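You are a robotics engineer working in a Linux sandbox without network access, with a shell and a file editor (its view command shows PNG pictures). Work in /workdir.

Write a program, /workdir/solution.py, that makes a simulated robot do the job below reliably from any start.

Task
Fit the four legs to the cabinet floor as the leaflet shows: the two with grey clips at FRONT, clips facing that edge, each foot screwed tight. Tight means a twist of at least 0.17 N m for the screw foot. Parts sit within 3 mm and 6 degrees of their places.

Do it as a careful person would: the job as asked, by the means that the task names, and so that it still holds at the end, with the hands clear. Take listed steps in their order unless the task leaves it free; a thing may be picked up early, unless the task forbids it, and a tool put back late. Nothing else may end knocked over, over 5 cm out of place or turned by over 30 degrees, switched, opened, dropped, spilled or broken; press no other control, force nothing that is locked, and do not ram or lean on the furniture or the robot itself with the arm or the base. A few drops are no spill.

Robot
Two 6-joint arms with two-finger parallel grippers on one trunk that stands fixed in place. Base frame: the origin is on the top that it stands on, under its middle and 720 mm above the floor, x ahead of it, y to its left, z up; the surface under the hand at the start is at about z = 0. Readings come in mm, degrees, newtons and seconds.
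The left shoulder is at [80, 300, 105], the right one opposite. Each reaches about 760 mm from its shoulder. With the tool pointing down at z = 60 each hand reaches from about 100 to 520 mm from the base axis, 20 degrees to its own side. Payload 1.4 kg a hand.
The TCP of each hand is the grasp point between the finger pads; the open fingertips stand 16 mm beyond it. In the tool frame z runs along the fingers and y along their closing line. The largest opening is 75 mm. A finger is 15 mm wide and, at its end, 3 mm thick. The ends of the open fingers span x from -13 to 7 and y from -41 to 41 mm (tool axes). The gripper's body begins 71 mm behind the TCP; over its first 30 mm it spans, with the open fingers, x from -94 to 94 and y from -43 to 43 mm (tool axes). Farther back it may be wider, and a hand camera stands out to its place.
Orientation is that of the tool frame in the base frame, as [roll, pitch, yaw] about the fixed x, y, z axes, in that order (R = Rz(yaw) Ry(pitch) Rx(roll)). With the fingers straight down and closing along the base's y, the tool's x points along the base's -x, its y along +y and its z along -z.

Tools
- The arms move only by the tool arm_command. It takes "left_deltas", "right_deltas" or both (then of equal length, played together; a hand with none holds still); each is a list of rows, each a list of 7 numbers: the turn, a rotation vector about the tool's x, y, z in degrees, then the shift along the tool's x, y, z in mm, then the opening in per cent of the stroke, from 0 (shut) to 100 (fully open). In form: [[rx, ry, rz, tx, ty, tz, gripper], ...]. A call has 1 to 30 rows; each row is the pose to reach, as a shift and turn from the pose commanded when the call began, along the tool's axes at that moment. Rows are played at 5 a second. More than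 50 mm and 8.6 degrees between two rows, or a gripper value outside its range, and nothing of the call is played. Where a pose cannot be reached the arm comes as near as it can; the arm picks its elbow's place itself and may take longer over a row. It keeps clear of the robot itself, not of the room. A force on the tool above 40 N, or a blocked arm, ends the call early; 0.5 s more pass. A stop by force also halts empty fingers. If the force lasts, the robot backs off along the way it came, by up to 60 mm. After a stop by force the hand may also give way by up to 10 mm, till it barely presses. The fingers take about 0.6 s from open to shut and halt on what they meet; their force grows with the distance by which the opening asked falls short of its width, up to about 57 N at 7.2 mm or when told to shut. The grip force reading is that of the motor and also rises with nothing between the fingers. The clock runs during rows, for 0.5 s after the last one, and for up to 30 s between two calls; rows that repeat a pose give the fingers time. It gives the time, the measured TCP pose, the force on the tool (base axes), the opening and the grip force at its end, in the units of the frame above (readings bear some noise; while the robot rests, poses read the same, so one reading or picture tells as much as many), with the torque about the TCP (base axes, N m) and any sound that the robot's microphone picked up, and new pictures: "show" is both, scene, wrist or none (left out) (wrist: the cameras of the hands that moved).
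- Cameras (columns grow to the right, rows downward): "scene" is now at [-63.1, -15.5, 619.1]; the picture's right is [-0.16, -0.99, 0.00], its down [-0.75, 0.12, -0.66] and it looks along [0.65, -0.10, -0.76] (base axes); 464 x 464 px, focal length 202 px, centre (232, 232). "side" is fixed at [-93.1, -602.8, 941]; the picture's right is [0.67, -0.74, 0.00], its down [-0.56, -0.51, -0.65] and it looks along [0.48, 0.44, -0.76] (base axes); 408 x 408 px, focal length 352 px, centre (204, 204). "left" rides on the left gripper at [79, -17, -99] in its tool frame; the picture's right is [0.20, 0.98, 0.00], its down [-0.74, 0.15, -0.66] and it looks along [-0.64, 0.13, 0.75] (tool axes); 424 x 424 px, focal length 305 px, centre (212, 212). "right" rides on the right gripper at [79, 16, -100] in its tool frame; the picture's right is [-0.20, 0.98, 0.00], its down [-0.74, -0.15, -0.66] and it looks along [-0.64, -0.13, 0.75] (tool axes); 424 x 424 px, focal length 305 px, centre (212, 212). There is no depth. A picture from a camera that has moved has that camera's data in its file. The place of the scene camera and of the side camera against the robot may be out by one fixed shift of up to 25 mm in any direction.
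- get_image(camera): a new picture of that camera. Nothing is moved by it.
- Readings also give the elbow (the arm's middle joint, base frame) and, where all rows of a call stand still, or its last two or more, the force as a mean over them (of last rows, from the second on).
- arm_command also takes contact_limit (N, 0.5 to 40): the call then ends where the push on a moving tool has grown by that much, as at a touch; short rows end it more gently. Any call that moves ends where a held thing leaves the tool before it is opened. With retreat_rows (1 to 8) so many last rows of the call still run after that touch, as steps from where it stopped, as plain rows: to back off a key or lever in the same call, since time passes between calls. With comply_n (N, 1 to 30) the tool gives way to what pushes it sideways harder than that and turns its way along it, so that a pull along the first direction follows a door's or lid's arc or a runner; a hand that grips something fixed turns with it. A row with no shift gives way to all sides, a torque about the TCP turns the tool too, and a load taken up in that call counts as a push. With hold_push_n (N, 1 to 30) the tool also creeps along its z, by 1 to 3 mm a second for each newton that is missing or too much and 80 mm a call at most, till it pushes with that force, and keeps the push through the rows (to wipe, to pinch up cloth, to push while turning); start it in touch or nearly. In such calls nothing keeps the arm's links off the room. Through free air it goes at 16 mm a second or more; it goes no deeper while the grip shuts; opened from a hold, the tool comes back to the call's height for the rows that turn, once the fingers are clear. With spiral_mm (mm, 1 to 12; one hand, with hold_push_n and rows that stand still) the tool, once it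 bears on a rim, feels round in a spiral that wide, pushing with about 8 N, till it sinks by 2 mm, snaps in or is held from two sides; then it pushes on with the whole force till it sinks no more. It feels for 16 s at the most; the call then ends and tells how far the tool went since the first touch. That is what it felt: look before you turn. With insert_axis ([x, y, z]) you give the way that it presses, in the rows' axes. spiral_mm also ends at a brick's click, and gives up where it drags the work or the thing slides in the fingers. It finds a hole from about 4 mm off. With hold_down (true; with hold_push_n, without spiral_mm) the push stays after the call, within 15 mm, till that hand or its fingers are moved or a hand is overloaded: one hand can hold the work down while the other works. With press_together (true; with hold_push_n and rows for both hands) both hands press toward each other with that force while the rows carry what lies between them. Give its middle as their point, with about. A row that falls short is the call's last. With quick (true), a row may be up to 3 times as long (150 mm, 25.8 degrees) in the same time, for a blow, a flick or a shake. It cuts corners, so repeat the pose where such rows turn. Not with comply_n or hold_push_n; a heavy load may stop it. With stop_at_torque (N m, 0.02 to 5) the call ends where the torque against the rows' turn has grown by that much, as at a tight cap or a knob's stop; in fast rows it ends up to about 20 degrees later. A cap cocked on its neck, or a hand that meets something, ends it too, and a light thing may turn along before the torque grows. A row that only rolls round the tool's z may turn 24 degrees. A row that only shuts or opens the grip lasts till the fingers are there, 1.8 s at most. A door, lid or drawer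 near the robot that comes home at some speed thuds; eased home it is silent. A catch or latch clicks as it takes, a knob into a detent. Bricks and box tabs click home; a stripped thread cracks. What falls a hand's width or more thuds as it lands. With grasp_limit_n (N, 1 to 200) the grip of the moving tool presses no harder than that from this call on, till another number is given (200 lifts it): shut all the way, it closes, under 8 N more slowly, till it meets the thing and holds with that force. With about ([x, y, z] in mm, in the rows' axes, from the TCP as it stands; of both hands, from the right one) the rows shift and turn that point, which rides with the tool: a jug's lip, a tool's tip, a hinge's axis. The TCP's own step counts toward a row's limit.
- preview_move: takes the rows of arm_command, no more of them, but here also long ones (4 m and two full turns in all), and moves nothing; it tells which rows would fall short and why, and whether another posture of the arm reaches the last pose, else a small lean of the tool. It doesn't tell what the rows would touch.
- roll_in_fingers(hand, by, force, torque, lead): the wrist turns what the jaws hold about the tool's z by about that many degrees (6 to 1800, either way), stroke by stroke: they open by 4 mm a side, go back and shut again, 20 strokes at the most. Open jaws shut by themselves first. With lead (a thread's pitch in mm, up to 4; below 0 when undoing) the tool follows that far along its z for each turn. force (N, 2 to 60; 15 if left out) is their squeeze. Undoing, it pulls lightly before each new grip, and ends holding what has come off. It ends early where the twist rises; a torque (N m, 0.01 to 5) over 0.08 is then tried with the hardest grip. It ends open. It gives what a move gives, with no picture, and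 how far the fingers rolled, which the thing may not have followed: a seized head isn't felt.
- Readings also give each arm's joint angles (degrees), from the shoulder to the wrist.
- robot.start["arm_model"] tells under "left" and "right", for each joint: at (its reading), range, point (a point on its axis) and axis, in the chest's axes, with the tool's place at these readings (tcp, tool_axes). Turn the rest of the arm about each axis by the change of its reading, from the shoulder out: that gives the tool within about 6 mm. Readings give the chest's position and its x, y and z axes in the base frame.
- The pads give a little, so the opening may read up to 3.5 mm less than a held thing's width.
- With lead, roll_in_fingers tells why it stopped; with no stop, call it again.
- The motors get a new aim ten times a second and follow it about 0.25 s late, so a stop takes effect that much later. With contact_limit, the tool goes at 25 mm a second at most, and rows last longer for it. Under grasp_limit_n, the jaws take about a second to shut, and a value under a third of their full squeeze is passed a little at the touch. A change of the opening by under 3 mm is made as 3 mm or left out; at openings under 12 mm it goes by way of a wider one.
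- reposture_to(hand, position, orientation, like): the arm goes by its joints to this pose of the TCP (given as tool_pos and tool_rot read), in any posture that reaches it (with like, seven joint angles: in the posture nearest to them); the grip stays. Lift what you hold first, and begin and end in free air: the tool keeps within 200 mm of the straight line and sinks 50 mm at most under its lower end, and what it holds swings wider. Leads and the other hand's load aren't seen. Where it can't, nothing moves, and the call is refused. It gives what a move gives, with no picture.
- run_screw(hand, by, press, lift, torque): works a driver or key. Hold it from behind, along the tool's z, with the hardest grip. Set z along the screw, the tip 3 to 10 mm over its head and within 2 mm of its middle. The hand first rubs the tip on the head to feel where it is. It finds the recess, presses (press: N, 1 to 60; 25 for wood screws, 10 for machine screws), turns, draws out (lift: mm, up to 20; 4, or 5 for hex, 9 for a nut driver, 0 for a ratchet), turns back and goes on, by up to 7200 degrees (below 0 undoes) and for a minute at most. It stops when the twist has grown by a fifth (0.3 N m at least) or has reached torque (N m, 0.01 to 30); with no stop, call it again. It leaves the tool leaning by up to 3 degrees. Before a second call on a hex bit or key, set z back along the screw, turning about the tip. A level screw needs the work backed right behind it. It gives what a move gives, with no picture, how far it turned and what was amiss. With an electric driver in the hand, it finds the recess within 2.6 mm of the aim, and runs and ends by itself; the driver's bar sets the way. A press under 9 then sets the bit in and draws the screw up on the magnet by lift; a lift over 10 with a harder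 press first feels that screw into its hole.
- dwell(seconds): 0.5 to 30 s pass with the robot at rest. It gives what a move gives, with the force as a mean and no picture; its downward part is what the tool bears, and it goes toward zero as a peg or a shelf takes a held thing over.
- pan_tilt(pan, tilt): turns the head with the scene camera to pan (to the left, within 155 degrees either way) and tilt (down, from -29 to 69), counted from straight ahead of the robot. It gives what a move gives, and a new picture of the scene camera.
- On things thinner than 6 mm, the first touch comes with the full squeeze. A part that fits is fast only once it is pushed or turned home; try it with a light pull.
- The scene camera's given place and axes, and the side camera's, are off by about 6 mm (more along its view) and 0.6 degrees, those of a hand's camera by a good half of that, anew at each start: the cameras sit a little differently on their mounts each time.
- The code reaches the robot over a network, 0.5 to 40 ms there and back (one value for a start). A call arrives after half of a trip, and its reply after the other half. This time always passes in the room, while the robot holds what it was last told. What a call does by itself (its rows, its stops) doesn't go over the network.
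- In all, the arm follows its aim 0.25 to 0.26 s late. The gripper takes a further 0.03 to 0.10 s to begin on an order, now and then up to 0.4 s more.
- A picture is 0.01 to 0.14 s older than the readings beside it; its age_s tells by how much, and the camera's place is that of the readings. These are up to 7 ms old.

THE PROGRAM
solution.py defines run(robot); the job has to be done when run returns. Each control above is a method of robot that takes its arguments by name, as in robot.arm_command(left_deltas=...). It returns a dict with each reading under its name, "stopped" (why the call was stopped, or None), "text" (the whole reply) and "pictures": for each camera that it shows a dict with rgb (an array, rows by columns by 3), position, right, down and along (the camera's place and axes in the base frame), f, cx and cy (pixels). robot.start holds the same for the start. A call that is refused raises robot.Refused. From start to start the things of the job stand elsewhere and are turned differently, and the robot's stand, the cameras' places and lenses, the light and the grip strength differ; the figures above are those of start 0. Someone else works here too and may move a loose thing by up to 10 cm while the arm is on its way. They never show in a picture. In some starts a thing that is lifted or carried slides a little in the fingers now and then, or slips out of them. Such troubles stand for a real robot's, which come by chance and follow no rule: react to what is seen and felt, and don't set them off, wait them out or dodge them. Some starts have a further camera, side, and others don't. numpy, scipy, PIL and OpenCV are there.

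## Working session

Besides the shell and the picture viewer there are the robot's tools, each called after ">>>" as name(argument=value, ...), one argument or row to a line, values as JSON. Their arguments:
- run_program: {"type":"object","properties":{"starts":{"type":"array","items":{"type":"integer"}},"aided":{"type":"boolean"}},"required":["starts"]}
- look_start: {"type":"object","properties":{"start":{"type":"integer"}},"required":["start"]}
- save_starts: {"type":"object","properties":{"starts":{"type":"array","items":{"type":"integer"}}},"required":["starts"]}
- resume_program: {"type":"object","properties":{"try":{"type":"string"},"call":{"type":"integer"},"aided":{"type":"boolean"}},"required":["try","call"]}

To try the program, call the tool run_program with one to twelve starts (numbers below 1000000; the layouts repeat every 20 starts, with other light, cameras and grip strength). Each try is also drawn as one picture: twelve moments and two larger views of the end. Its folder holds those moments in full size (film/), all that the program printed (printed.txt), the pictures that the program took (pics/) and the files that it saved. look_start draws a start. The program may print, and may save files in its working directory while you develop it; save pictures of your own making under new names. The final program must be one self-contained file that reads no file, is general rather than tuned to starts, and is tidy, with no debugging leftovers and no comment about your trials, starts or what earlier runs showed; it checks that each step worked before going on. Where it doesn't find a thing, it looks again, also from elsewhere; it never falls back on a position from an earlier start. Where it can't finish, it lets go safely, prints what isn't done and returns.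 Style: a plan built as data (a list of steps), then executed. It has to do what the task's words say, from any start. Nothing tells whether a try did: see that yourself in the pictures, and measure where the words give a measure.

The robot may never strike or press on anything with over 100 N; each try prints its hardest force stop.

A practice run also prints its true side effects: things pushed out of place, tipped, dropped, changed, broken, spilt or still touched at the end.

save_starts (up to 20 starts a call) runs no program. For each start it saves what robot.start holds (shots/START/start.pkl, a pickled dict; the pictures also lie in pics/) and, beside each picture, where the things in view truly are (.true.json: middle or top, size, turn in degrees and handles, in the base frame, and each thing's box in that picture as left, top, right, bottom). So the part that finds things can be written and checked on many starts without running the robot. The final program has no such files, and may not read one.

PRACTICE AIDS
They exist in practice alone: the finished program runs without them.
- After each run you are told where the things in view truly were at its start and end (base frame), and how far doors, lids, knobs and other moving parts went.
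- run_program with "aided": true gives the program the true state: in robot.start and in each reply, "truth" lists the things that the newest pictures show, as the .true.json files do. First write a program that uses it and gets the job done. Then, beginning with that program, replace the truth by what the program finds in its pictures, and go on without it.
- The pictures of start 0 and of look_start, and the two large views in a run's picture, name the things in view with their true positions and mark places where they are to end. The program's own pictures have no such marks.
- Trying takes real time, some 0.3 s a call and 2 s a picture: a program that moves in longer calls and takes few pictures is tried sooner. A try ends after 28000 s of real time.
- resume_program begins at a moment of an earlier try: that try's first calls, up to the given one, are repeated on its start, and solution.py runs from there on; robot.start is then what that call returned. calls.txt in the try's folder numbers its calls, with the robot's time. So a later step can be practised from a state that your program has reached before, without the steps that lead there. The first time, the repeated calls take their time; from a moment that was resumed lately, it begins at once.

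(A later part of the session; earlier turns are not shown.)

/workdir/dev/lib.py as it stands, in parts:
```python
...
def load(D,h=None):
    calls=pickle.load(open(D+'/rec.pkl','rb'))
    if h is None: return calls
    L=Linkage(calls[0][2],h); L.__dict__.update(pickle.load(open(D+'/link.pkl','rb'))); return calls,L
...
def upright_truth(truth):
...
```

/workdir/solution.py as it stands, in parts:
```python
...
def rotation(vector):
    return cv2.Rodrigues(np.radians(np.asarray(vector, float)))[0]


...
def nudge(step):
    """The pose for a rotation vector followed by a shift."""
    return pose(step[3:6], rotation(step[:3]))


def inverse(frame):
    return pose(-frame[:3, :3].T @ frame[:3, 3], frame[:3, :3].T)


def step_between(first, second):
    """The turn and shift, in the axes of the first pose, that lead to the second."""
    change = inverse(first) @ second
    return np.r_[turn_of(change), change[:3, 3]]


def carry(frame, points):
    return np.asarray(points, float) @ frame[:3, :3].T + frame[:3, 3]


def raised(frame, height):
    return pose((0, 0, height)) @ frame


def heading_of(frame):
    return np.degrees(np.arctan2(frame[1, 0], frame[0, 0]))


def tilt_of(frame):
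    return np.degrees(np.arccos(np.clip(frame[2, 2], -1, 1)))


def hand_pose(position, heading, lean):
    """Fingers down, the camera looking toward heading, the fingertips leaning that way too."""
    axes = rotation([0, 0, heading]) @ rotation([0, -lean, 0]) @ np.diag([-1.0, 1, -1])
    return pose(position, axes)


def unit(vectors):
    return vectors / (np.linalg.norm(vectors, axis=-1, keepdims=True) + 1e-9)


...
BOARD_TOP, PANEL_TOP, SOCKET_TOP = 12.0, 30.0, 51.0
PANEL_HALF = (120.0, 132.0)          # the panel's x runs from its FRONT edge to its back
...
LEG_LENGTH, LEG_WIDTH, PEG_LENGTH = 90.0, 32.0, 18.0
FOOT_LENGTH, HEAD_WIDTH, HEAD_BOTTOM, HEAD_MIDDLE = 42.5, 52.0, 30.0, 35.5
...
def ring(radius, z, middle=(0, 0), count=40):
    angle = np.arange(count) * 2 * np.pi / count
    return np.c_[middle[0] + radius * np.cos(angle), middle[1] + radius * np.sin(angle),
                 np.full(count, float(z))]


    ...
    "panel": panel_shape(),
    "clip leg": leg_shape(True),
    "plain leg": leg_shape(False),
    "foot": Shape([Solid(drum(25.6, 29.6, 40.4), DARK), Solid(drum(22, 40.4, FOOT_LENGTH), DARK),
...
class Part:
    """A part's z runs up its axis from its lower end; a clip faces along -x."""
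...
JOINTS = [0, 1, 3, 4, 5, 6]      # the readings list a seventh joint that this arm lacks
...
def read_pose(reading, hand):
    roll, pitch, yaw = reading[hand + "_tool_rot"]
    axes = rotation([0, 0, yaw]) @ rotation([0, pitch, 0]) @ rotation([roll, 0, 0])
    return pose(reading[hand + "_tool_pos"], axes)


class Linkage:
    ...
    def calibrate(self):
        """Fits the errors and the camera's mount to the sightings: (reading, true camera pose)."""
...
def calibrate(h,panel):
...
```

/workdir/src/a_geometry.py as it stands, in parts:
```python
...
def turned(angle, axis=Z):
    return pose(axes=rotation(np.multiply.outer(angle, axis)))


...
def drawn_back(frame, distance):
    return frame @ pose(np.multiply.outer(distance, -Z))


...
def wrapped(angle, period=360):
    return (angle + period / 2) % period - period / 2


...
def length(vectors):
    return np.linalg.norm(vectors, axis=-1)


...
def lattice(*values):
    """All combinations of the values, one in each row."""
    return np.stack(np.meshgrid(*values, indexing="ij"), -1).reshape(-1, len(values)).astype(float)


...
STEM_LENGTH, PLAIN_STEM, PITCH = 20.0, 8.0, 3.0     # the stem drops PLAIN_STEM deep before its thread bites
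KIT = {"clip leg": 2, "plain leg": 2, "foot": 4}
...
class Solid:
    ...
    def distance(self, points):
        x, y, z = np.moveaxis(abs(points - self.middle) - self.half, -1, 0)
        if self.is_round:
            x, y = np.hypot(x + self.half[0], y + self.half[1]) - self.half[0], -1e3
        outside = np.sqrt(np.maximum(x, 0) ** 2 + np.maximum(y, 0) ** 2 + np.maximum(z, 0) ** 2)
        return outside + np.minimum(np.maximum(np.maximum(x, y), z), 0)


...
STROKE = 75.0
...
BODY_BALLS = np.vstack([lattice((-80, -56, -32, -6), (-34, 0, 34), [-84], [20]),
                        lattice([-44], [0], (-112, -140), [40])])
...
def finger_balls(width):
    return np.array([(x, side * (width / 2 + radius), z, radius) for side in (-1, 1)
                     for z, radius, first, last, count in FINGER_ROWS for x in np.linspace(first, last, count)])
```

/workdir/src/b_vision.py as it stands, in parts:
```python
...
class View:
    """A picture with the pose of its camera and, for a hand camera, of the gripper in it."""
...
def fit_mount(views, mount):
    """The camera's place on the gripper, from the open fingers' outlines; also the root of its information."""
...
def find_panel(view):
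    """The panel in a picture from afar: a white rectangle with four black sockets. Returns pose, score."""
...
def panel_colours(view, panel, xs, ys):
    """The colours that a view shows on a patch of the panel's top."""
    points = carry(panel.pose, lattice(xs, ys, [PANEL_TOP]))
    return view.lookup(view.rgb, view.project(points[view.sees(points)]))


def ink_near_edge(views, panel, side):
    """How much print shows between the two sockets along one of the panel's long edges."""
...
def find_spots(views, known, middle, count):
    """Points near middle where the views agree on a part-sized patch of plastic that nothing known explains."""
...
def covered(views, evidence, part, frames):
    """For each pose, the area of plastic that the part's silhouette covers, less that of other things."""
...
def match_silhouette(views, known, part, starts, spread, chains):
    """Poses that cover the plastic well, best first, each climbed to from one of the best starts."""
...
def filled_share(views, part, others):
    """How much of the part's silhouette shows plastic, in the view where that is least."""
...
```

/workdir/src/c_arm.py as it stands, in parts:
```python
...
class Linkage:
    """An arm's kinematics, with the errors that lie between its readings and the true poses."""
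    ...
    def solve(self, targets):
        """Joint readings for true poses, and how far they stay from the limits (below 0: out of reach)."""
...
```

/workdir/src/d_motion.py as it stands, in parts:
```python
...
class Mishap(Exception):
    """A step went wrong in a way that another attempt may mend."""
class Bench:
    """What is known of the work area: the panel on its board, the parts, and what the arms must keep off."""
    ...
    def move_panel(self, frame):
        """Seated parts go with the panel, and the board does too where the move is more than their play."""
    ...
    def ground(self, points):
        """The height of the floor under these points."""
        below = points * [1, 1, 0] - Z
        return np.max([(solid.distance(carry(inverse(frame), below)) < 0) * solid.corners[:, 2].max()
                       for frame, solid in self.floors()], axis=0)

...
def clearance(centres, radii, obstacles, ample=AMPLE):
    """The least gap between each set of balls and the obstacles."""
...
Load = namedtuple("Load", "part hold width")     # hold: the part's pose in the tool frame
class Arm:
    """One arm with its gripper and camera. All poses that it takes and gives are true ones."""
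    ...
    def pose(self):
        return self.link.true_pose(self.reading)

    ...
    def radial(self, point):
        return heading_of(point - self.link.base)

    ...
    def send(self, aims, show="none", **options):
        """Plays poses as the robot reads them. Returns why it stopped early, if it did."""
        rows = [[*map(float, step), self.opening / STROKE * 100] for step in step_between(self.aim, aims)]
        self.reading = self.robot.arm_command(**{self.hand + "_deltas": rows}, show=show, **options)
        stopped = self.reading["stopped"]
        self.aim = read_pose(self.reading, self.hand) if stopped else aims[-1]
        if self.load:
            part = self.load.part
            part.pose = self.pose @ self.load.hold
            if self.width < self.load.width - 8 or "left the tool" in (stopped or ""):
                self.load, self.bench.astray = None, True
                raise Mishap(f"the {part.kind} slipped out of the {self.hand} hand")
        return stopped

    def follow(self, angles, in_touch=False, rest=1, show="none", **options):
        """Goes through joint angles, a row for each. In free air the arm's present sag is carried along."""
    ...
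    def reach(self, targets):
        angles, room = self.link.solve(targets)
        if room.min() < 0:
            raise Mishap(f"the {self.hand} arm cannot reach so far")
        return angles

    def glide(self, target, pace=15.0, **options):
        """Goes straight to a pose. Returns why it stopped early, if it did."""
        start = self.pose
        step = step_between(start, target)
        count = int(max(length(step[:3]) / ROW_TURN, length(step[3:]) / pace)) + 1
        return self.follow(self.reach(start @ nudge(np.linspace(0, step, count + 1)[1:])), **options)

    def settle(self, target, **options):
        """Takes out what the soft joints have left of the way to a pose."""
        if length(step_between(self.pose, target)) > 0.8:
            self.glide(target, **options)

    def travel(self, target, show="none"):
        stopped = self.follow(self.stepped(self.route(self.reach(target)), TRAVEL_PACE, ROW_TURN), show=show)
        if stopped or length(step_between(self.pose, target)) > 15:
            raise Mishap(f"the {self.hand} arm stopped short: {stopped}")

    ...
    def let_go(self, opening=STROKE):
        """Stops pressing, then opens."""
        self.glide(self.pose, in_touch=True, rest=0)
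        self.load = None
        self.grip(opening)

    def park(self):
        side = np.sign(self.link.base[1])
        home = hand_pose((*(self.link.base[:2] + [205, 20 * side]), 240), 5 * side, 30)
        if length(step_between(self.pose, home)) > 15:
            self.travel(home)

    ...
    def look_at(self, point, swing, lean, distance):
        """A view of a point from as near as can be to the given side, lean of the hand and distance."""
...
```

```bash
cd /workdir && python3 - <<'EOF'
s=open('src/d_motion.py').read()
s=s.replace('''            if self.width < self.load.width - 8 or "left the tool" in (stopped or ""):''','''            if self.width < self.load.width - 8:''')
open('src/d_motion.py','w').write(s)
EOF
cat > src/e_grasps.py <<'EOF'


# ---------------------------------------------------------------------------- choosing grasps

# Where a part may be taken: height on its axis, and width. It is fitted only when held at the first.
HANDLES = {"clip leg": [(73, 31.8)], "plain leg": [(73, 31.8), (50, 31.8)], "foot": [(HEAD_MIDDLE, 50.8), (10, 20)]}
SAME_AFTER = {"clip leg": 360, "plain leg": 90, "foot": 10}      # a turn about its axis that changes nothing
REST_TILTS = {"clip leg": (0, 90), "plain leg": (0, 90), "foot": (58, 80, 100)}      # at which it may be put down
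SPINS = np.arange(0, 360, 10)
LEANS, SHALLOWS = lattice(np.arange(-175, 180, 10), (0, 5, 10)).T      # against the part's axis; mm short of it
BEST_LEAN, FITTING = 24, (LEANS >= 10) & (LEANS <= 45)
HOVER, LIFT, SPARE, LEAST_EASE, ENOUGH_EASE = 45.0, 35.0, 24.0, 1.5, 11.0

# tool: the hand's pose in the part's frame; spin: the part's turn at its seat, None if it is only to be moved
Grasp = namedtuple("Grasp", "worth arm tool width spin")


def grips_at(height):
    """The hand's poses in a part's frame for each of LEANS and SHALLOWS, before any spin about its axis."""
    return hand_pose((0, 0, height), 0, LEANS) @ pose(2 * X - np.multiply.outer(SHALLOWS, Z))


def grip_ease(arm, frames, grips, width, lift=LIFT):
    """For each pose of a part and each grip, how freely the open hand can come, go and lift there."""
    tools = frames[..., None, :, :] @ grips
    ease = np.minimum(arm.ease(tools, min(width + SPARE, STROKE)), ENOUGH_EASE)
    for away in (drawn_back(tools, HOVER), raised(tools, lift)):
        chosen = ease > LEAST_EASE
        ease[chosen] = np.minimum(ease[chosen], arm.ease(away[chosen], min(width + SPARE, STROKE)))
    return np.where(ease > LEAST_EASE, ease, -np.inf)


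def pick_ease(arm, part, grips, width):
    """As grip_ease for each spin about the part's axis, where the shut fingers touch only the handle."""
    balls = np.vstack([finger_balls(width + 1), BODY_BALLS])
    gaps = clearance(carry(turned(SPINS)[:, None] @ grips, balls[:, :3]), balls[:, 3],
                     [(np.eye(4), solid) for solid in part.solids])
    return np.where(gaps > 0, grip_ease(arm, part.pose @ turned(SPINS), grips, width), -np.inf)


def swing_cost(arm, frames, grips):
    tools = frames[:, None] @ grips
    return 0.03 * abs(wrapped(heading_of(tools[..., :3, 1]) - 90 - arm.radial(tools[..., :3, 3])))


def fitting_grasp(arm, part, seat):
    """The best grasp that takes a part straight to its seat."""
    height, width = HANDLES[part.kind][0]
    grips = grips_at(height)[FITTING]
    here, there = part.pose @ turned(SPINS), seat @ turned(SPINS)
    pick = pick_ease(arm, part, grips, width) - swing_cost(arm, here, grips)
    place = grip_ease(arm, there, grips, width, 2 * LIFT) - swing_cost(arm, there, grips)
    worth = pick[:, None] + place - 0.2 * abs(LEANS[FITTING] - BEST_LEAN) - 0.5 * SHALLOWS[FITTING]
    worth[(SPINS - SPINS[:, None]) % SAME_AFTER[part.kind] != 0] = -np.inf
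    first, second, grip = np.unravel_index(worth.argmax(), worth.shape)
    return Grasp(worth.max(), arm, turned(SPINS[first]) @ grips[grip], width, SPINS[second] - SPINS[first])


def free_spots(arm, part, count=4):
    """Flat places with nothing near, in the middle of the arm's reach."""
    bench = arm.bench
    spots = carry(bench.board, lattice(np.arange(-179, 100, 12), np.arange(-360, 361, 12), [0]))
    heights = bench.ground(spots[:, None] + ring(42, 0, count=12))
    spots[:, 2] = heights[:, 0]
    things = [(frame, solid) for frame, solid in bench.things() if frame is not part.pose]
    room = clearance(spots[:, None] + 12 * Z, 0, things, 80)
    cost = abs(length(spots - arm.link.base * [1, 1, 0]) - 270) - 3 * room
    cost[(np.ptp(heights, axis=1) > 0) | (room < 45)] = np.inf
    chosen = []
    while len(chosen) < count and cost.min() < np.inf:
        chosen.append(spots[cost.argmin()])
        cost[length(spots - chosen[-1]) < 55] = np.inf
    if not chosen:
        raise Mishap(f"there is no room to put the {part.kind} down")
    return np.array(chosen)


def grounded(part, frames, heights):
    return raised(frames, heights - carry(frames, part.corners)[..., 2].min(-1))


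def resting_places(arm, part):
    """Poses to put a part down in, the floor's height there, and how far each is from a fitting grasp."""
    spots = free_spots(arm, part)
    index, headings, tilts, rolls = lattice(range(len(spots)), SPINS[::2], REST_TILTS[part.kind], (0, 180)).T
    spots = spots[index.astype(int)]
    frames = pose(spots) @ turned(headings) @ turned(tilts, Y) @ turned(rolls) @ pose(-part.core)
    frames = grounded(part, frames, spots[:, 2])
    height, width = HANDLES[part.kind][0]
    shallow = SHALLOWS == SHALLOWS.max()
    ease = grip_ease(arm, frames, grips_at(height)[shallow], width)
    remote = np.minimum(abs(wrapped(LEANS[shallow] - BEST_LEAN)) - ease, 180).min(1)
    return frames, spots[:, 2], np.repeat(remote.reshape(-1, 2).min(1), 2)


def turning_grasp(arm, part):
    """The best grasp for putting a part down elsewhere, nearer to the way it is fitted."""
    options = [Grasp(-np.inf, arm, None, None, None)]
    places = None
    for height, width in HANDLES[part.kind]:
        grips = grips_at(height)
        pick = pick_ease(arm, part, grips, width)
        for grip in np.flatnonzero(pick.max(0) > 0):
            places = places or resting_places(arm, part)
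            down = grip_ease(arm, places[0], grips[grip, None], width)[:, 0] - 0.5 * places[2]
            worth = 2 * pick[:, grip].max() + down.max() - 0.8 * SHALLOWS[grip]
            options.append(Grasp(worth, arm, turned(SPINS[pick[:, grip].argmax()]) @ grips[grip], width, None))
    return max(options, key=lambda grasp: grasp.worth)


def resting_pose(arm):
    """The best pose to put the arm's load down in."""
    part, tool = arm.load.part, inverse(arm.load.hold)
    frames, heights, remote = resting_places(arm, part)
    frames = grounded(part, frames @ turned(90 - heading_of(tool[:3, 1])), heights)
    worth = grip_ease(arm, frames, tool[None], arm.load.width)[:, 0] - 0.5 * remote
    if worth.max() == -np.inf:
        raise Mishap(f"the {part.kind} cannot be put down from this grasp")
    return frames[worth.argmax()]


def centred(hold, height):
    """A part's pose in the tool frame once the closing fingers have squared and centred it."""
    pivot = pose(carry(hold, height * Z))
    squared = pose(pivot[:3, 3] * [1, 0, 1], rotation(np.degrees(np.cross(hold[:3, 2], hold[:3, 2] * [1, 0, 1]))))
    return squared @ inverse(pivot) @ hold


def on_head(foot, headings):
    """The hand's poses on a foot's head, a little low so that it leads the thread."""
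    return hand_pose(carry(foot.pose, (HEAD_MIDDLE - 1) * Z), headings, BEST_LEAN) @ pose((3, 0, 1))


def stroke_range(arm, foot):
    """The headings between which an arm can turn a foot clockwise."""
    headings = arm.radial(foot.place) + np.arange(90, -91, -5)
    tools = on_head(foot, headings)
    ease = np.minimum(arm.ease(tools, STROKE), arm.ease(drawn_back(tools, HOVER), STROKE))
    stretches = [(last - first, ease[first:last + 1].min(), headings[first], headings[last])
                 for first in range(len(headings)) for last in range(first, min(first + 25, len(headings)))
                 if ease[first:last + 1].min() > 5]
    return max(stretches, default=(0, 0, 0, 0))[2:]
EOF
cat > src/f_job.py <<'EOF'


# ---------------------------------------------------------------------------- the job

# Views, as the side to look from, the lean of the hand and the distance.
MEASURING_VIEWS = [(0, 15, 300), (45, 10, 270), (10, 0, 250), (-45, 15, 300), (-10, 25, 320)]
SEARCHING_VIEWS = [(-55, 0, 270), (0, -15, 270), (55, 0, 270)]
SNUG, TIGHT = 0.15, 0.55      # N m; the job asks for 0.17, and the joints' friction shows in the reading
GOOD_SUPPORT = 0.5            # share of a fitted outline that must lie on edges in the picture


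def upright_poses(part, spot, height):
    """Poses of a part that stands near a spot."""
    x, y, spins = lattice((-12, 0, 12), (-12, 0, 12), np.arange(0, SAME_AFTER[part.kind], 30)).T
    return pose(np.c_[spot[0] + x, spot[1] + y, np.full(len(x), height)]) @ turned(spins)


def any_poses(part, spot):
    """Poses of a part that lies near a spot in any way."""
    random = np.random.default_rng(0)
    axes = Rotation.random(600, random_state=0).as_matrix()
    return pose(spot + random.normal(size=(600, 3)) * [12, 12, 6], axes) @ pose(-part.core)


def lookalikes(part):
    """Poses of a part whose outlines differ little from the present one's."""
    ends = [np.eye(4), pose(2 * part.core) @ turned(180, X)]
    spins = turned(np.arange(0, SAME_AFTER[part.kind], 30))
    return np.concatenate([part.pose @ end @ spins for end in ends[:1 if part.kind == "foot" else 2]])


class Job:
    def __init__(self, robot):
        self.robot, self.bench = robot, Bench()
        self.arms = {hand: Arm(robot, hand, self.bench) for hand in ("left", "right")}
        left, right = self.arms.values()
        left.other, right.other = right, left
        self.working = None        # the arm that is away from its parking place
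        self.panel_views = []
        self.allotted = {}         # the part for each (kind, socket)

    def use(self, arm):
        if self.working is arm.other:
            arm.other.park()
        self.working = arm
        return arm

    def arm_for(self, point):
        """The arm that holds something, or else the one that is best placed for a point."""
        return self.use(min(self.arms.values(), key=lambda arm: length(point - arm.link.base)
                            - 60 * (arm is self.working) - 1000 * bool(arm.load)))

    # -- the panel

    def locate_panel(self):
        """Finds the panel to within a few cm with the head camera, turning the head until it does."""
        for pan, tilt in ((0, 55), (-25, 55), (25, 55), (0, 35)):
            picture = self.robot.pan_tilt(pan=pan, tilt=tilt)["pictures"]["scene"]
            frame, score = find_panel(View(picture))
            if score > 0.6:
                return frame
        raise Mishap("the panel is not in sight")

    def find_work(self):
        self.bench.board = self.locate_panel()
        self.bench.panel = Part("panel", self.bench.board)

    def measure_arm(self, hand):
        """Finds the errors in an arm's readings from views of the panel."""
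        arm, panel = self.use(self.arms[hand]), self.bench.panel
        aim = panel.place + 35 * unit((arm.link.base - panel.place) * [1, 1, 0])
        readings = []
        for side in MEASURING_VIEWS:
            arm.look_at(aim, *side)
            readings.append(arm.reading)
        mount, root = fit_mount([View(reading["pictures"][hand]) for reading in readings], arm.link.mount)
        arm.link.mount, sightings = mount, []
        for reading in readings:
            view = arm.view(reading)
            fit = fit_part([view], panel, [], (3, 3, 3, 16, 16, 8), pose(view.camera[:3, 3]), search=True)
            if fit.support > 0.75 and fit.count > 200:
                sightings.append((reading, panel.pose @ inverse(fit.pose) @ view.camera))
        if len(sightings) < 4 or arm.link.calibrate(sightings, mount, root).max() > 3:
            raise Mishap(f"the views of the {hand} hand do not agree")
        views = [arm.view(reading) for reading in readings]
        middle = np.arange(-40, 41, 4)
        arm.white = np.median(np.vstack([panel_colours(view, panel, middle, middle) for view in views]), axis=0)
        self.panel_views += views

    def find_front(self):
        """The FRONT edge is the one with the print beside it."""
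        panel = self.bench.panel
        near, far = (ink_near_edge(self.panel_views, panel, side) for side in (-1, 1))
        if abs(near - far) < 0.08:
            arm = self.arm_for(panel.place)
            self.panel_views = [arm.look_at(panel.place, *side) for side in SEARCHING_VIEWS]
            raise Mishap("the print on the panel cannot be made out")
        panel.pose = panel.pose @ turned(180 * (far > near))

    def check_panel(self, arm):
        """Measures the panel's place anew, as it is loose."""
        bench = self.bench
        views = [arm.look_at(bench.panel.place, *side) for side in MEASURING_VIEWS[:1]]
        fit = self.fit_panel(views, arm)
        if fit.support < 0.65:
            frame = self.locate_panel()
            bench.move_panel(frame @ turned(180 * (frame[:3, 0] @ bench.panel.pose[:3, 0] < 0)))
            views = [arm.look_at(bench.panel.place, *side) for side in MEASURING_VIEWS[:2]]
            fit = self.fit_panel(views, arm)
            if fit.support < 0.65:
                raise Mishap("the panel is not where it was")
        bench.move_panel(pose(fit.pose[:3, 3] * [1, 1, 0]) @ turned(heading_of(fit.pose[:3, 0])))

    def fit_panel(self, views, arm):
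        others = self.bench.parts + ([arm.load.part] if arm.load else [])
        return fit_part(views, self.bench.panel, others, (0.02, 0.02, 2, 8, 8, 0.1), search=True)

    # -- finding parts

    def recognise(self, views, kind, starts, spread, chains):
        """A part of this kind fitted to the views from the best of some poses, or None if it isn't there."""
        known, fits = self.bench.known, []
        for frame in match_silhouette(views, known, Part(kind, starts[0]), starts, spread, chains):
            fits.append(fit_part(views, Part(kind, frame), known, np.minimum(spread, (8, 8, 8, 4, 4, 4))))
        best = max(fits, key=lambda fit: fit.support * fit.count ** 0.25)
        part = Part(kind, best.pose)
        return part if best.support > GOOD_SUPPORT and filled_share(views, part, known) > 0.7 else None

    def take_stock(self, side):
        """Finds the parts that stand in their holders on one side of the panel."""
        bench = self.bench
        aim = carry(bench.board, (20, side * (PANEL_HALF[1] + 110), BOARD_TOP + 25))
        arm = self.arm_for(aim)
        views = [arm.look_at(aim, *view) for view in SEARCHING_VIEWS + MEASURING_VIEWS[:1]]
        for spot in find_spots(views, bench.known, aim, 10):
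            found = []
            for kind in KIT:
                if any(length((spot - part.place)[:2]) < 35 for part in bench.parts):
                    break
                starts = upright_poses(Part(kind, np.eye(4)), spot, BOARD_TOP)
                part = self.recognise(views, kind, starts, (0.01, 0.01, 15, 6, 6, 0.01), 3)
                if part:
                    evidence = [view.evidence(bench.known) for view in views]
                    found.append((covered(views, evidence, part, part.pose[None])[0], part))
            if found:
                part = max(found, key=lambda entry: entry[0])[1]
                bench.parts.append(part)
                bench.holders.append(carry(inverse(bench.board), part.place)[:2])

    def count_parts(self):
        """Searches for whatever the kit lacks."""
        for kind, count in KIT.items():
            for _ in range(count - sum(part.kind == kind for part in self.bench.parts)):
                self.search(Part(kind, self.bench.board))
        self.bench.astray = False

    def search(self, part):
        """Finds a part in whatever way it lies: first where it was last known, then farther and farther off."""
        bench = self.bench
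        bench.astray = True
        aims = carry(bench.board, lattice((-140, 0, 140), np.arange(-420, 421, 140), [20]))
        aims = [part.place * [1, 1, 0] + 30 * Z, *sorted(aims, key=lambda aim: length(aim - part.place))]
        tried = []
        while aims:
            aim = aims.pop(0)
            if any(length((aim - earlier)[:2]) < 45 for earlier in tried):
                continue
            tried.append(aim)
            arm = self.arm_for(aim)
            views = [arm.look_at(aim, *view) for view in SEARCHING_VIEWS]
            spots = find_spots(views, bench.known, aim, 3)
            for spot in spots:
                found = length((spot - aim)[:2]) < 70 and self.identify(views, part, spot)
                if found:
                    part.pose = found.pose
                    bench.parts.append(part)
                    bench.astray = False
                    return
            aims = spots + aims if len(tried) < 30 else []
        raise Mishap(f"the {part.kind} is nowhere to be seen")

    def identify(self, views, part, spot):
        starts = np.concatenate([part.pose[None], any_poses(part, spot)])
        rough = Part(part.kind, match_silhouette(views, self.bench.known, part, starts, (20, 20, 20, 7, 7, 7), 10)[0])
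        starts = lookalikes(rough)
        return self.recognise(views, part.kind, starts, (8, 8, 8, 3, 3, 3), min(len(starts), 8))

    # -- fitting parts

    def pick(self, part, grasp):
        arm, bench = self.use(grasp.arm), self.bench
        arm.opening = min(grasp.width + SPARE, STROKE)
        arm.travel(drawn_back(part.pose @ grasp.tool, HOVER), show="wrist")
        fit = fit_part([arm.view()], part, bench.known, (1, 1, 3, 3, 3, 0.7), search=True)
        bench.parts.remove(part)
        if fit.support < GOOD_SUPPORT or length(carry(fit.pose, part.core) - part.place) > 8:
            raise Mishap(f"the {part.kind} is not where it was")
        part.pose = fit.pose
        target = part.pose @ grasp.tool
        arm.settle(drawn_back(target, HOVER))
        arm.glide(target, contact_limit=10)
        if length(step_between(arm.pose, target)) < 4:
            arm.settle(target, contact_limit=10)
        arm.grip(0)
        if abs(arm.width + 1 - grasp.width) > 4:
            arm.grip(grasp.width + SPARE)
            arm.glide(drawn_back(arm.pose, HOVER))
            raise Mishap(f"the fingers missed the {part.kind}")
        arm.load = Load(part, centred(inverse(arm.pose) @ part.pose, grasp.tool[2, 3]), arm.width)
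        arm.glide(raised(arm.pose, LIFT))

    def check_hold(self, arm):
        """Measures how the load sits in the fingers, where it may have slid."""
        part, view = arm.load.part, arm.view()
        pivot = pose(arm.pose[:3, 3]) @ turned(heading_of(arm.pose[:3, 1]) - 90)
        steady, slid = (fit_part([view], part, self.bench.known, spread, pivot, held=True, search=wide)
                        for spread, wide in (((0.5, 1, 3, 0.7, 0.3, 0.7), False), ((2, 8, 8, 5, 0.7, 7), True)))
        fit = slid if slid.support > steady.support + 0.1 else steady
        if fit.support > 0.4:
            part.pose = fit.pose
            arm.load = arm.load._replace(hold=inverse(arm.pose) @ fit.pose)

    def lower(self, arm, seat, depth):
        """Lowers the load into a hole, feeling about where it meets the rim. Returns whether it is in."""
        part, hold = arm.load.part, inverse(arm.load.hold)
        above = raised(seat, depth + 6) @ hold
        arm.glide(above)
        arm.settle(above)
        arm.glide(raised(seat, -3) @ hold, pace=4, contact_limit=10)
        if part.pose[2, 3] - seat[2, 3] > depth / 2:
            phase = np.linspace(0, 2 * np.pi, 38)
            size = 3 * np.sin(phase / 2)
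            steps = np.c_[0 * phase, 0 * phase, 2 * size * np.sin(5 * phase),
                          size * np.cos(3 * phase), size * np.sin(3 * phase), np.full(38, -3)]
            arm.follow(arm.reach(part.pose @ nudge(steps) @ hold), in_touch=True)
        if 2.5 < part.pose[2, 3] - seat[2, 3] < depth - 1.5:
            arm.glide(raised(arm.pose, seat[2, 3] - part.pose[2, 3] - 3), pace=4, contact_limit=15)
        return abs(part.pose[2, 3] - seat[2, 3]) < min(depth / 2, 5)

    def insert(self, arm, socket, spin):
        part = arm.load.part
        depth, viewing = (PLAIN_STEM, 36) if part.kind == "foot" else (PEG_LENGTH, 62)
        for _ in range(3):
            seat = self.bench.seat(part.kind, socket) @ turned(spin)
            arm.travel(raised(seat, viewing) @ inverse(arm.load.hold), show="wrist")
            self.check_hold(arm)
            if self.lower(arm, seat, depth):
                return self.release(arm)
            arm.glide(raised(arm.pose, LIFT))
            self.check_panel(arm)
        raise Mishap(f"the {part.kind} does not go in")

    def release(self, arm):
        arm.let_go(arm.load.width + SPARE)
        arm.glide(drawn_back(arm.pose, HOVER), show="wrist")

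    def put_down(self, arm):
        target = resting_pose(arm) @ inverse(arm.load.hold)
        arm.travel(raised(target, LIFT))
        arm.glide(raised(target, -3), pace=5, contact_limit=5)
        self.release(arm)

    def sits_at(self, part, seat):
        """Whether a part's pose is that of a seat, as nearly as the pictures can tell."""
        spin = wrapped(heading_of((inverse(seat) @ part.pose)[:3, 0]), SAME_AFTER[part.kind])
        turned_right = abs(spin) < 6 or part.kind != "clip leg"
        return length(part.place - carry(seat, part.core)) < 3.5 and tilt_of(part.pose) < 6 and turned_right

    def confirm(self, views, part, seat, spread=(1, 1, 3, 1.5, 1.5, 3)):
        """Whether the views show a part at a seat."""
        fit = fit_part(views, part, self.bench.known, spread)
        return fit.support > GOOD_SUPPORT and self.sits_at(Part(part.kind, fit.pose), seat)

    def fit(self, kind, socket):
        """Brings a part to its seat, by as many grasps as the way it lies asks for."""
        bench = self.bench
        if (kind, socket) not in self.allotted:
            spare = [part for part in bench.parts if part.kind == kind and part not in self.allotted.values()]
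            seat = bench.seat(kind, socket)
            self.allotted[kind, socket] = min(spare, key=lambda part: length(part.place - seat[:3, 3]))
        part = self.allotted[kind, socket]
        for _ in range(6):
            if self.working.load:
                self.put_down(self.working)
            if part not in bench.parts:
                self.search(part)
                self.check_panel(self.working)
            seat = bench.seat(kind, socket)
            if self.sits_at(part, seat):
                part.pose = seat @ turned(heading_of((inverse(seat) @ part.pose)[:3, 0]))
                bench.seated[kind, socket] = part
                return
            grasp = self.choose_grasp(part, seat)
            self.pick(part, grasp)
            if grasp.spin is not None:
                self.insert(grasp.arm, socket, grasp.spin)
                part.pose = bench.seat(kind, socket) @ turned(grasp.spin)
                if self.confirm([grasp.arm.view()], part, part.pose):
                    bench.parts.append(part)
        raise Mishap(f"the {kind} is not in its place yet")

    def choose_grasp(self, part, seat):
        self.arm_for(part.place)
        for options in ((fitting_grasp(arm, part, seat) for arm in self.arms.values()),
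                        (turning_grasp(arm, part) for arm in self.arms.values())):
            grasp = max(options, key=lambda grasp: grasp.worth - 0.02 * length(part.place - grasp.arm.link.base))
            if grasp.worth > -np.inf:
                return grasp
        self.bench.parts.remove(part)
        raise Mishap(f"the {part.kind} lies where no hand can take it")

    # -- screwing

    def run_down(self, arm, foot, first, last, lowest):
        """Turns a foot by one stroke, slowly near its seat. Returns whether the twist rose."""
        pace = 7.5 if foot.pose[2, 3] > lowest + 2 else 3.0
        headings = np.linspace(first, last, int((first - last) / pace) + 1)[1:]
        sinking = np.maximum((headings - first) / 360 * PITCH, lowest - foot.pose[2, 3])
        stopped = arm.follow(arm.reach(raised(on_head(foot, headings), sinking)), in_touch=True, stop_at_torque=SNUG)
        reached = np.argmin(abs(wrapped(heading_of(arm.pose[:3, 1]) - 90 - headings)))
        foot.pose = raised(foot.pose, sinking[reached])
        return bool(stopped)

    def tighten(self, arm, foot, first, last, idle):
        """Turns a foot in small steps while it resists. Returns the twist that it took."""
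        for heading in np.arange(first, last, -2.5)[1:]:
            arm.follow(arm.reach(on_head(foot, [heading])), in_touch=True, rest=2)
            if arm.twist - idle > TIGHT or (first - heading > 25 and arm.twist - idle < SNUG):
                break
        return arm.twist - idle

    def screw(self, socket):
        bench, foot = self.bench, self.bench.seated["foot", socket]
        ranges = {arm: stroke_range(arm, foot) for arm in (self.working, self.working.other)}
        arm = self.use(max(ranges, key=lambda arm: min(ranges[arm][0] - ranges[arm][1], 80)))
        first, last = ranges[arm]
        if first - last < 25:
            raise Mishap("no hand can turn the foot")
        lowest = bench.seat("foot", socket)[2, 3] + PLAIN_STEM - STEM_LENGTH
        arm.opening = STROKE
        arm.travel(drawn_back(on_head(foot, first), HOVER))
        snug, twist = False, 0
        for _ in range(int(7 * 360 / (first - last))):
            arm.glide(on_head(foot, first))
            arm.settle(on_head(foot, first))
            idle = arm.twist
            arm.grip(0)
            if abs(arm.width + 1 - HANDLES["foot"][0][1]) > 4:
                break
            if snug:
                twist = self.tighten(arm, foot, first, last, idle)
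                snug = twist > SNUG
            else:
                snug = self.run_down(arm, foot, first, last, lowest)
            arm.let_go()
            if twist > TIGHT:
                break
        arm.let_go()
        arm.glide(drawn_back(arm.pose, HOVER), show="wrist")
        view = arm.view()
        self.check_panel(arm)
        seat = raised(bench.seat("foot", socket), PLAIN_STEM - STEM_LENGTH)
        if twist < TIGHT or not self.confirm([view], foot, seat, (1, 1, 3, 1, 1, 4)):
            raise Mishap("the foot is not screwed down tight")
        foot.pose = seat

    # -- ending

    def inspect(self):
        """Looks once more at every part."""
        bench = self.bench
        arm = self.arm_for(bench.panel.place)
        views = [arm.look_at(bench.panel.place + 50 * Z, *view) for view in SEARCHING_VIEWS]
        for (kind, socket), part in bench.seated.items():
            if not self.confirm(views, part, part.pose):
                raise Mishap(f"the {kind} at the {socket} is not seen in its place")

    def clear_away(self):
        for arm in self.arms.values():
            if arm.load:
                self.put_down(arm)
            arm.opening = STROKE
            arm.park()

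    def attempt(self, step):
        """Carries a step out, several times if need be. Returns whether it worked."""
        for _ in range(step.attempts):
            try:
                step.action(self, *step.arguments)
                return True
            except (Mishap, self.robot.Refused) as trouble:
                print(f"{step.name}: {trouble}")
                for arm in self.arms.values():
                    if arm.opening == 0 and not arm.load:
                        arm.grip(STROKE)
        return False


Step = namedtuple("Step", "name action arguments attempts", defaults=((), 3))
CLEAR_AWAY = Step("take the hands clear", Job.clear_away)
PLAN = [
    Step("find the panel", Job.find_work),
    Step("measure the right arm", Job.measure_arm, ("right",)),
    Step("find the parts on the right", Job.take_stock, (-1,)),
    Step("measure the left arm", Job.measure_arm, ("left",)),
    Step("find the parts on the left", Job.take_stock, (1,)),
    Step("count the parts", Job.count_parts, (), 2),
    Step("find the FRONT edge", Job.find_front),
    *[Step(f"fit the {kind} at the {socket}", Job.fit, (kind, socket), 8)
      for kind, socket in (("clip leg", "front left"), ("clip leg", "front right"),
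                           ("plain leg", "rear right"), ("plain leg", "rear left"))],
    *[step for socket in ("rear left", "front left", "rear right", "front right")
      for step in (Step(f"set the foot on the {socket} leg", Job.fit, ("foot", socket), 8),
                   Step(f"screw the {socket} foot tight", Job.screw, (socket,)))],
    Step("check all parts", Job.inspect, (), 2),
    CLEAR_AWAY,
]


def run(robot):
    job = Job(robot)
    for index, step in enumerate(PLAN):
        if not job.attempt(step):
            if job.working and step is not CLEAR_AWAY:
                job.attempt(CLEAR_AWAY)
            print("Not done: " + "; ".join(later.name for later in PLAN[index:-1] or [step]))
            return
    print("All four legs are fitted and their feet are tight.")
EOF
cat > dev/trace.py <<'EOF'


# ======================= development tracing (not part of the final program)
import pickle,time,traceback
np.set_printoptions(suppress=True,linewidth=220,precision=1)
LOG=open('log.txt','w')
def log(*a): print(*a,file=LOG,flush=True)
NAMES={'cabinet floor panel':'panel','plain leg':'plain leg','plinth clip leg':'clip leg','screw foot':'foot'}
class Rec:
    def __init__(s,robot): s.robot=robot; s.start=robot.start; s.Refused=robot.Refused; s.calls=[('start',{},robot.start)]; s.links={}
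    def __getattr__(s,n):
        def f(**kw):
            r=getattr(s.robot,n)(**kw); s.calls.append((n,kw,r)); return r
        return f
def extra(r): return ' | '.join(l for l in r['text'].split('\n') if not l.startswith(('left_','right_','chest','head','clock','stopped')) and 'joints allow' not in l)
DEV={}
def _send(f):
    def g(s,aims,show='none',**o):
        try: return f(s,aims,show,**o)
        finally:
            r=s.reading;n=s.hand; e=step_between(aims[-1],read_pose(r,n))
            log(f"  {len(s.robot.calls)-1} {n[0]} t{r['clock']:.0f} rows {len(aims)} at",s.pose[:3,3],'hd %.0f'%wrapped(heading_of(s.pose[:3,1])-90),'err %.1f %.1f'%(length(e[:3]),length(e[3:])),'F',r[n+'_ft_force'],'Mz',r[n+'_moment'][2],'w',r[n+'_width'],o or '',r['stopped'] or '',extra(r))
    return g
Arm.send=_send(Arm.send)
def _wrap(owner,name,show=lambda r:''):
    f=getattr(owner,name) if owner else globals()[name]
    def g(*a,**k):
        t=time.process_time(); brief=[x.kind if isinstance(x,Part) else x for x in a if isinstance(x,(str,int,Part))]
        if owner: log('>',name,*brief)
        try: r=f(*a,**k)
        except Mishap as e: log('MISHAP',name,e); raise
        log('<',name,*brief,show(r),'cpu %.1f'%(time.process_time()-t)); return r
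    setattr(owner,name,g) if owner else globals().__setitem__(name,g)
def desc(p): return p and f"{p.kind} at {p.place} tilt {tilt_of(p.pose):.0f} axis hd {heading_of(p.pose[:3,2]):.0f} yaw {heading_of(p.pose[:3,0]):.1f}"
def _fit(f):
    def g(views,part,others,spread,pivot=None,held=False,search=False):
        r=f(views,part,others,spread,pivot,held,search); pv=pose(part.place) if pivot is None else pivot
        if not DEV.get('quiet'): log('   fit',part.kind,len(views),'held' if held else '','support %.2f'%r.support,r.count,'moved',step_between(pv,r.pose@inverse(part.pose)@pv))
        return r
    return g
fit_part=_fit(fit_part)
for n in('find_work','measure_arm','take_stock','count_parts','find_front','fit','screw','inspect','check_panel','search','pick','insert','put_down'): _wrap(Job,n)
_wrap(Job,'lower',str); _wrap(Job,'confirm',str); _wrap(Job,'tighten',str); _wrap(Job,'recognise',desc)
_wrap(Job,'choose_grasp',lambda g:f"{g.arm.hand} worth {g.worth:.1f} at {g.tool[:3,3]} lean {180-tilt_of(g.tool):.0f} spin {g.spin}")
_wrap(None,'find_spots',lambda r:np.array(r).round().tolist()); _wrap(None,'stroke_range',lambda r:np.array(r)); _wrap(None,'resting_pose',lambda r:f'{r[:3,3]} tilt {tilt_of(r):.0f}')
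_wrap(Linkage,'calibrate',str)
def _attempt(f):
    def g(s,step):
        DEV['job']=s; log('=====',step.name); step=step._replace(action=getattr(Job,step.action.__name__))
        r=f(s,step)
        if step.name=='count the parts':
            off=[np.array(t['centre']) for t in s.robot.start.get('truth',[]) if NAMES.get(t['name'])=='panel']
            DEV['shift']=(off[0]-s.bench.panel.place)*[1,1,0] if off else 0
            log('SHIFT',DEV['shift'])
            for p in s.bench.parts: log('PART',desc(p),'true frame',p.pose[:3,3]+DEV['shift'])
        return r
    return g
Job.attempt=_attempt(Job.attempt)
_run=run
def run(robot):
    robot=Rec(robot)
    try: _run(robot)
    except Exception: log(traceback.format_exc()); raise
    finally:
        pickle.dump(robot.calls,open('rec.pkl','wb')); job=DEV['job']
        pickle.dump({h:{**a.link.__dict__,'white':a.white} for h,a in job.arms.items()},open('links.pkl','wb'))
        pickle.dump({'board':job.bench.board,'panel':job.bench.panel and job.bench.panel.pose,'holders':job.bench.holders,'shift':DEV.get('shift')},open('bench.pkl','wb'))
EOF
cat > make.sh <<'EOF'
#!/bin/sh
cd /workdir && cat src/[a-y]_*.py "$@" > solution.py && python3 -m pyflakes solution.py 2>/dev/null | head; python3 -m py_compile solution.py
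EOF
chmod +x make.sh; ./make.sh dev/trace.py; head -c 300 src/b_vision.py | head -3; df -h /workdir | tail -1; du -sh runs
```

```text
# ---------------------------------------------------------------------------- pictures

SHADE, BLUE = 0, 1     # channels: black plastic is darkest in one, white and grey stand out in the other
/dev/vda        252G  2.4G   79G   3% /
898M	runs
```

```bash
cd /workdir/dev && cat > fake.py <<'EOF'
from lib import *
import copy
class Fake:
    class Refused(Exception): pass
    def __init__(s,n=0):
        s.start=pickle.load(open(f'/workdir/shots/{n}/start.pkl','rb')); s.r=dict(s.start); s.L={h:Linkage(s.start,h) for h in('left','right')}; s.rows=0
    def arm_command(s,show='none',**k):
        r=dict(s.r)
        for h,L in s.L.items():
            if h+'_deltas' in k:
                rows=np.array(k[h+'_deltas']); s.rows+=len(rows); d=np.diff(np.vstack([np.zeros(6),rows[:,:6]]),axis=0)
                assert length(d[:,:3]).max()<8.6 and length(d[:,3:]).max()<50 and len(rows)<=30,(length(d[:,:3]).max(),length(d[:,3:]).max())
                T=read_pose(r,h)@nudge(rows[-1,:6]); q,room=L.solve(T); a=np.zeros(7); a[JOINTS]=q
                r[h+'_joint angles']=a; r[h+'_tool_pos']=T[:3,3]; r[h+'_tool_rot']=Rotation.from_matrix(T[:3,:3]).as_euler('xyz',degrees=True)
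        r['stopped']=None; s.r=r; return r
def make_job(n=0):
    rb=Fake(n); job=Job(rb); b=job.bench
    truth=load('/workdir/runs/011_start2')[0][2]['truth'] if n!=1 else load('/workdir/runs/010_start1')[0][2]['truth']
    parts=upright_truth(truth); b.panel=[p for p in parts if p.kind=='panel'][0]; b.board=b.panel.pose.copy(); b.parts=[p for p in parts if p.kind!='panel']
    b.holders=[carry(inverse(b.board),p.place)[:2] for p in b.parts]; b.astray=False
    return job
EOF
cat > t10.py <<'EOF'
from fake import *
job=make_job(); b=job.bench; print([(p.kind,p.place[:2]) for p in b.parts])
for a in job.arms.values():
    t=time.time(); b.astray=True
    for v in MEASURING_VIEWS: a.look_at(b.panel.place,*v); print(a.hand,a.pose[:3,3],a.angles,round(time.time()-t,1))
    b.astray=False; a.park(); print(a.pose[:3,3],a.angles)
job.working=a
def show(g): return f"{g.arm.hand} worth {g.worth:.1f} at {g.tool[:3,3]} lean {180-tilt_of(g.tool):.0f} spin {g.spin}"
for st in PLAN:
    t=time.time()
    if st.action==Job.fit:
        kind,sock=st.arguments; seat=b.seat(kind,sock); p=min([p for p in b.parts if p.kind==kind and p not in b.seated.values()],key=lambda p:length(p.place-seat[:3,3]))
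        g=job.choose_grasp(p,seat); a=job.use(g.arm); T=p.pose@g.tool; a.travel(drawn_back(T,45)); a.glide(T); b.parts.remove(p); a.load=Load(p,inverse(g.tool),30); a.glide(raised(T,35)); n=job.robot.rows
        a.travel(raised(seat@turned(g.spin),50)@g.tool); print(st.name,show(g),'hd',heading_of(T[:3,1])-90,heading_of(a.pose[:3,1])-90,'rows',job.robot.rows-n,round(time.time()-t,1)); a.load=None; p.pose=seat@turned(g.spin); b.parts.append(p); b.seated[kind,sock]=p
    if st.action==Job.screw: print([stroke_range(a,b.seated['foot',st.arguments[0]]) for a in job.arms.values()],round(time.time()-t,1))
EOF
python3 t10.py
```

```text
[('clip leg', array([349.6, 108. ])), ('clip leg', array([ 269.6, -257. ])), ('plain leg', array([425., 108.])), ('plain leg', array([ 385., -257.])), ('foot', array([420., 186.])), ('foot', array([ 400., -330.])), ('foot', array([389., 255.])), ('foot', array([ 260., -330.]))]
left [260.03  -3.88 177.23] [56.64 17.68 71.32 76.   90.5   1.84] 0.2
left [250.37 -50.71 153.54] [61.81 25.44 65.89 75.78 99.57 35.99] 0.6
left [257.34 -21.53 154.29] [58.81 16.85 78.01 67.64 94.31 13.4 ] 0.9
left [331.86  35.89 166.44] [ 41.79  19.52  71.38  77.59  72.32 -56.16] 1.2
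left [254.72  41.43 170.78] [ 51.8   -1.28  96.25  60.59  84.57 -11.76] 1.6
[264.9 320.  240. ] [ -5.72 -25.58  99.11  76.47  89.64  -0.62]
right [ 244.16 -129.04  177.74] [42.86 -7.53 98.77 73.76 90.65  2.45] 0.3
right [ 311.28 -139.67  161.59] [ 34.67   6.47  88.31  78.83  82.28 -50.22] 0.5
right [ 290.87 -105.83  149.05] [40.87 10.8  86.49 76.79 89.01 -9.4 ] 0.7
right [245.9  -59.65 159.11] [ 52.35   5.07  90.36  76.26 102.54  56.12] 0.9
right [ 219.92 -162.89  171.12] [ 39.79 -25.71 114.58  66.23  87.66  -5.02] 1.1
[ 264.9 -320.   240. ] [ -5.74 -25.57  99.08  76.49  89.63  -0.64]
fit the clip leg at the front left left worth 19.6 at [-1.7   0.62 72.15] lean 25 spin 0 hd -19.999999999999986 -19.999998874738594 rows 7 0.5
fit the clip leg at the front right right worth 19.2 at [-1.7  -0.62 72.15] lean 25 spin 0 hd 20.0 20.000000509565567 rows 6 0.7
fit the plain leg at the rear right right worth 21.4 at [-1.79 -0.31 72.15] lean 25 spin 0 hd 10.0 9.99999992324237 rows 6 0.4
fit the plain leg at the rear left left worth 21.4 at [-1.57  0.91 72.15] lean 25 spin 0 hd -30.00000000000003 -30.000004969718844 rows 6 0.6
set the foot on the rear left leg left worth 19.4 at [-1.42  0.82 34.35] lean 35 spin -10 hd -30.00000000000003 -39.999999998591306 rows 10 0.7
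[(np.float64(-4.962631497968516), np.float64(-74.96263149796852)), (0, 0)] 0.0
set the foot on the front left leg left worth 21.6 at [-1.79  0.31 34.65] lean 25 spin -50 hd -10.0 -60.000010663809974 rows 14 0.6
[(np.float64(-1.296016724735935), np.float64(-111.29601672473594)), (0, 0)] 0.0
set the foot on the rear right leg right worth 21.6 at [-1.79  0.31 34.65] lean 25 spin -330 hd -10.0 20.00000001115616 rows 10 0.7
[(0, 0), (np.float64(71.65021062217252), np.float64(-28.34978937782747))] 0.0
set the foot on the front right leg right worth 20.6 at [-1.7   0.62 34.65] lean 25 spin -300 hd -19.999999999999986 39.99999988314636 rows 12 0.6
[(0, 0), (np.float64(80.38056257162633), np.float64(-9.619437428373672))] 0.0
```

>>> run_program(
  starts=[0],
  aided=true,
)

```text
start 0: the program ran to its end; ended at 1232 s after 670 calls; force stops 0; side effects: none; picture: runs/013_start0/film.png
truly, at the start (base frame, mm): plinth clip leg middle [345.0, 108.0, 57.0], turned -90.0 degrees; plinth clip leg middle [265.0, -257.0, 57.0], turned -90.0 degrees; plain leg middle [425.0, 108.0, 57.0], turned -90.0 degrees; plain leg middle [385.0, -257.0, 57.0], turned -90.0 degrees; screw foot middle [420.0, 186.0, 33.0], turned -90.0 degrees; screw foot middle [400.0, -330.0, 33.0], turned -90.0 degrees; screw foot middle [389.0, 255.0, 33.0], turned -90.0 degrees; screw foot middle [260.0, -330.0, 33.0], turned -90.0 degrees; leg leaflet middle [589.0, -454.0, 133.0], turned -87.0 degrees; cabinet floor panel middle [325.0, -75.0, 32.0], turned -90.0 degrees; leg kit board middle [325.0, -40.0, 13.0], turned -90.0 degrees; vice jaw middle [414.0, 640.0, 93.0], slid to -2.0 (shut -2.0, open 55.0); worktop end piece middle [720.0, 450.0, 194.0], turned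 0.0 degrees; vice handle middle [293.0, 640.0, 57.0], turned to 0.0 degrees (shut 0.0, open 4900.0); orange t-shirt middle [77.0, -597.0, 44.0], its own corners (two of the hem, then the upper outer ends) [[-17.0, -605.0, 3.0], [87.0, -579.0, 2.0], [-4.0, -726.0, 12.0], [8.0, -538.0, 1.0]], the middle of its top edge [187.0, -629.0, 5.0], 12% lying open
truly, at the end (base frame, mm): plinth clip leg middle [246.0, 15.0, 78.0], turned -92.0 degrees; plinth clip leg middle [245.0, -165.0, 78.0], turned -92.0 degrees; plain leg middle [401.0, 14.0, 78.0], turned -91.0 degrees; plain leg middle [399.0, -166.0, 78.0], turned -92.0 degrees; screw foot middle [401.0, 14.0, 124.0], turned -105.0 degrees; screw foot middle [399.0, -166.0, 124.0], turned -69.0 degrees; screw foot middle [251.0, 15.0, 124.0], turned -146.0 degrees; screw foot middle [249.0, -165.0, 124.0], turned -14.0 degrees; cabinet floor panel middle [325.0, -75.0, 32.0], turned -90.0 degrees; vice handle middle [293.0, 640.0, 57.0], turned to 0.0 degrees (shut 0.0, open 4900.0); leg kit board middle [325.0, -40.0, 13.0], turned -90.0 degrees; vice jaw middle [414.0, 640.0, 93.0], slid to -2.0 (shut -2.0, open 55.0); orange t-shirt middle [77.0, -597.0, 44.0], its own corners (two of the hem, then the upper outer ends) [[-17.0, -605.0, 3.0], [87.0, -579.0, 2.0], [-4.0, -726.0, 12.0], [8.0, -538.0, 1.0]], the middle of its top edge [187.0, -629.0, 5.0], 12% lying open; leg leaflet middle [589.0, -454.0, 133.0], turned -87.0 degrees
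truly, parts that move: vice jaw slides from -2 (shut) to 55 (open) mm: -2 at the start, -2 to -2 on the way, -2 at the end; vice handle turns from 0 (shut) to 4900 (open) degrees: 0 at the start, 0 to 0 on the way, 0 at the end
fit the plain leg at the rear left: the plain leg does not go in
All four legs are fitted and their feet are tight.
```

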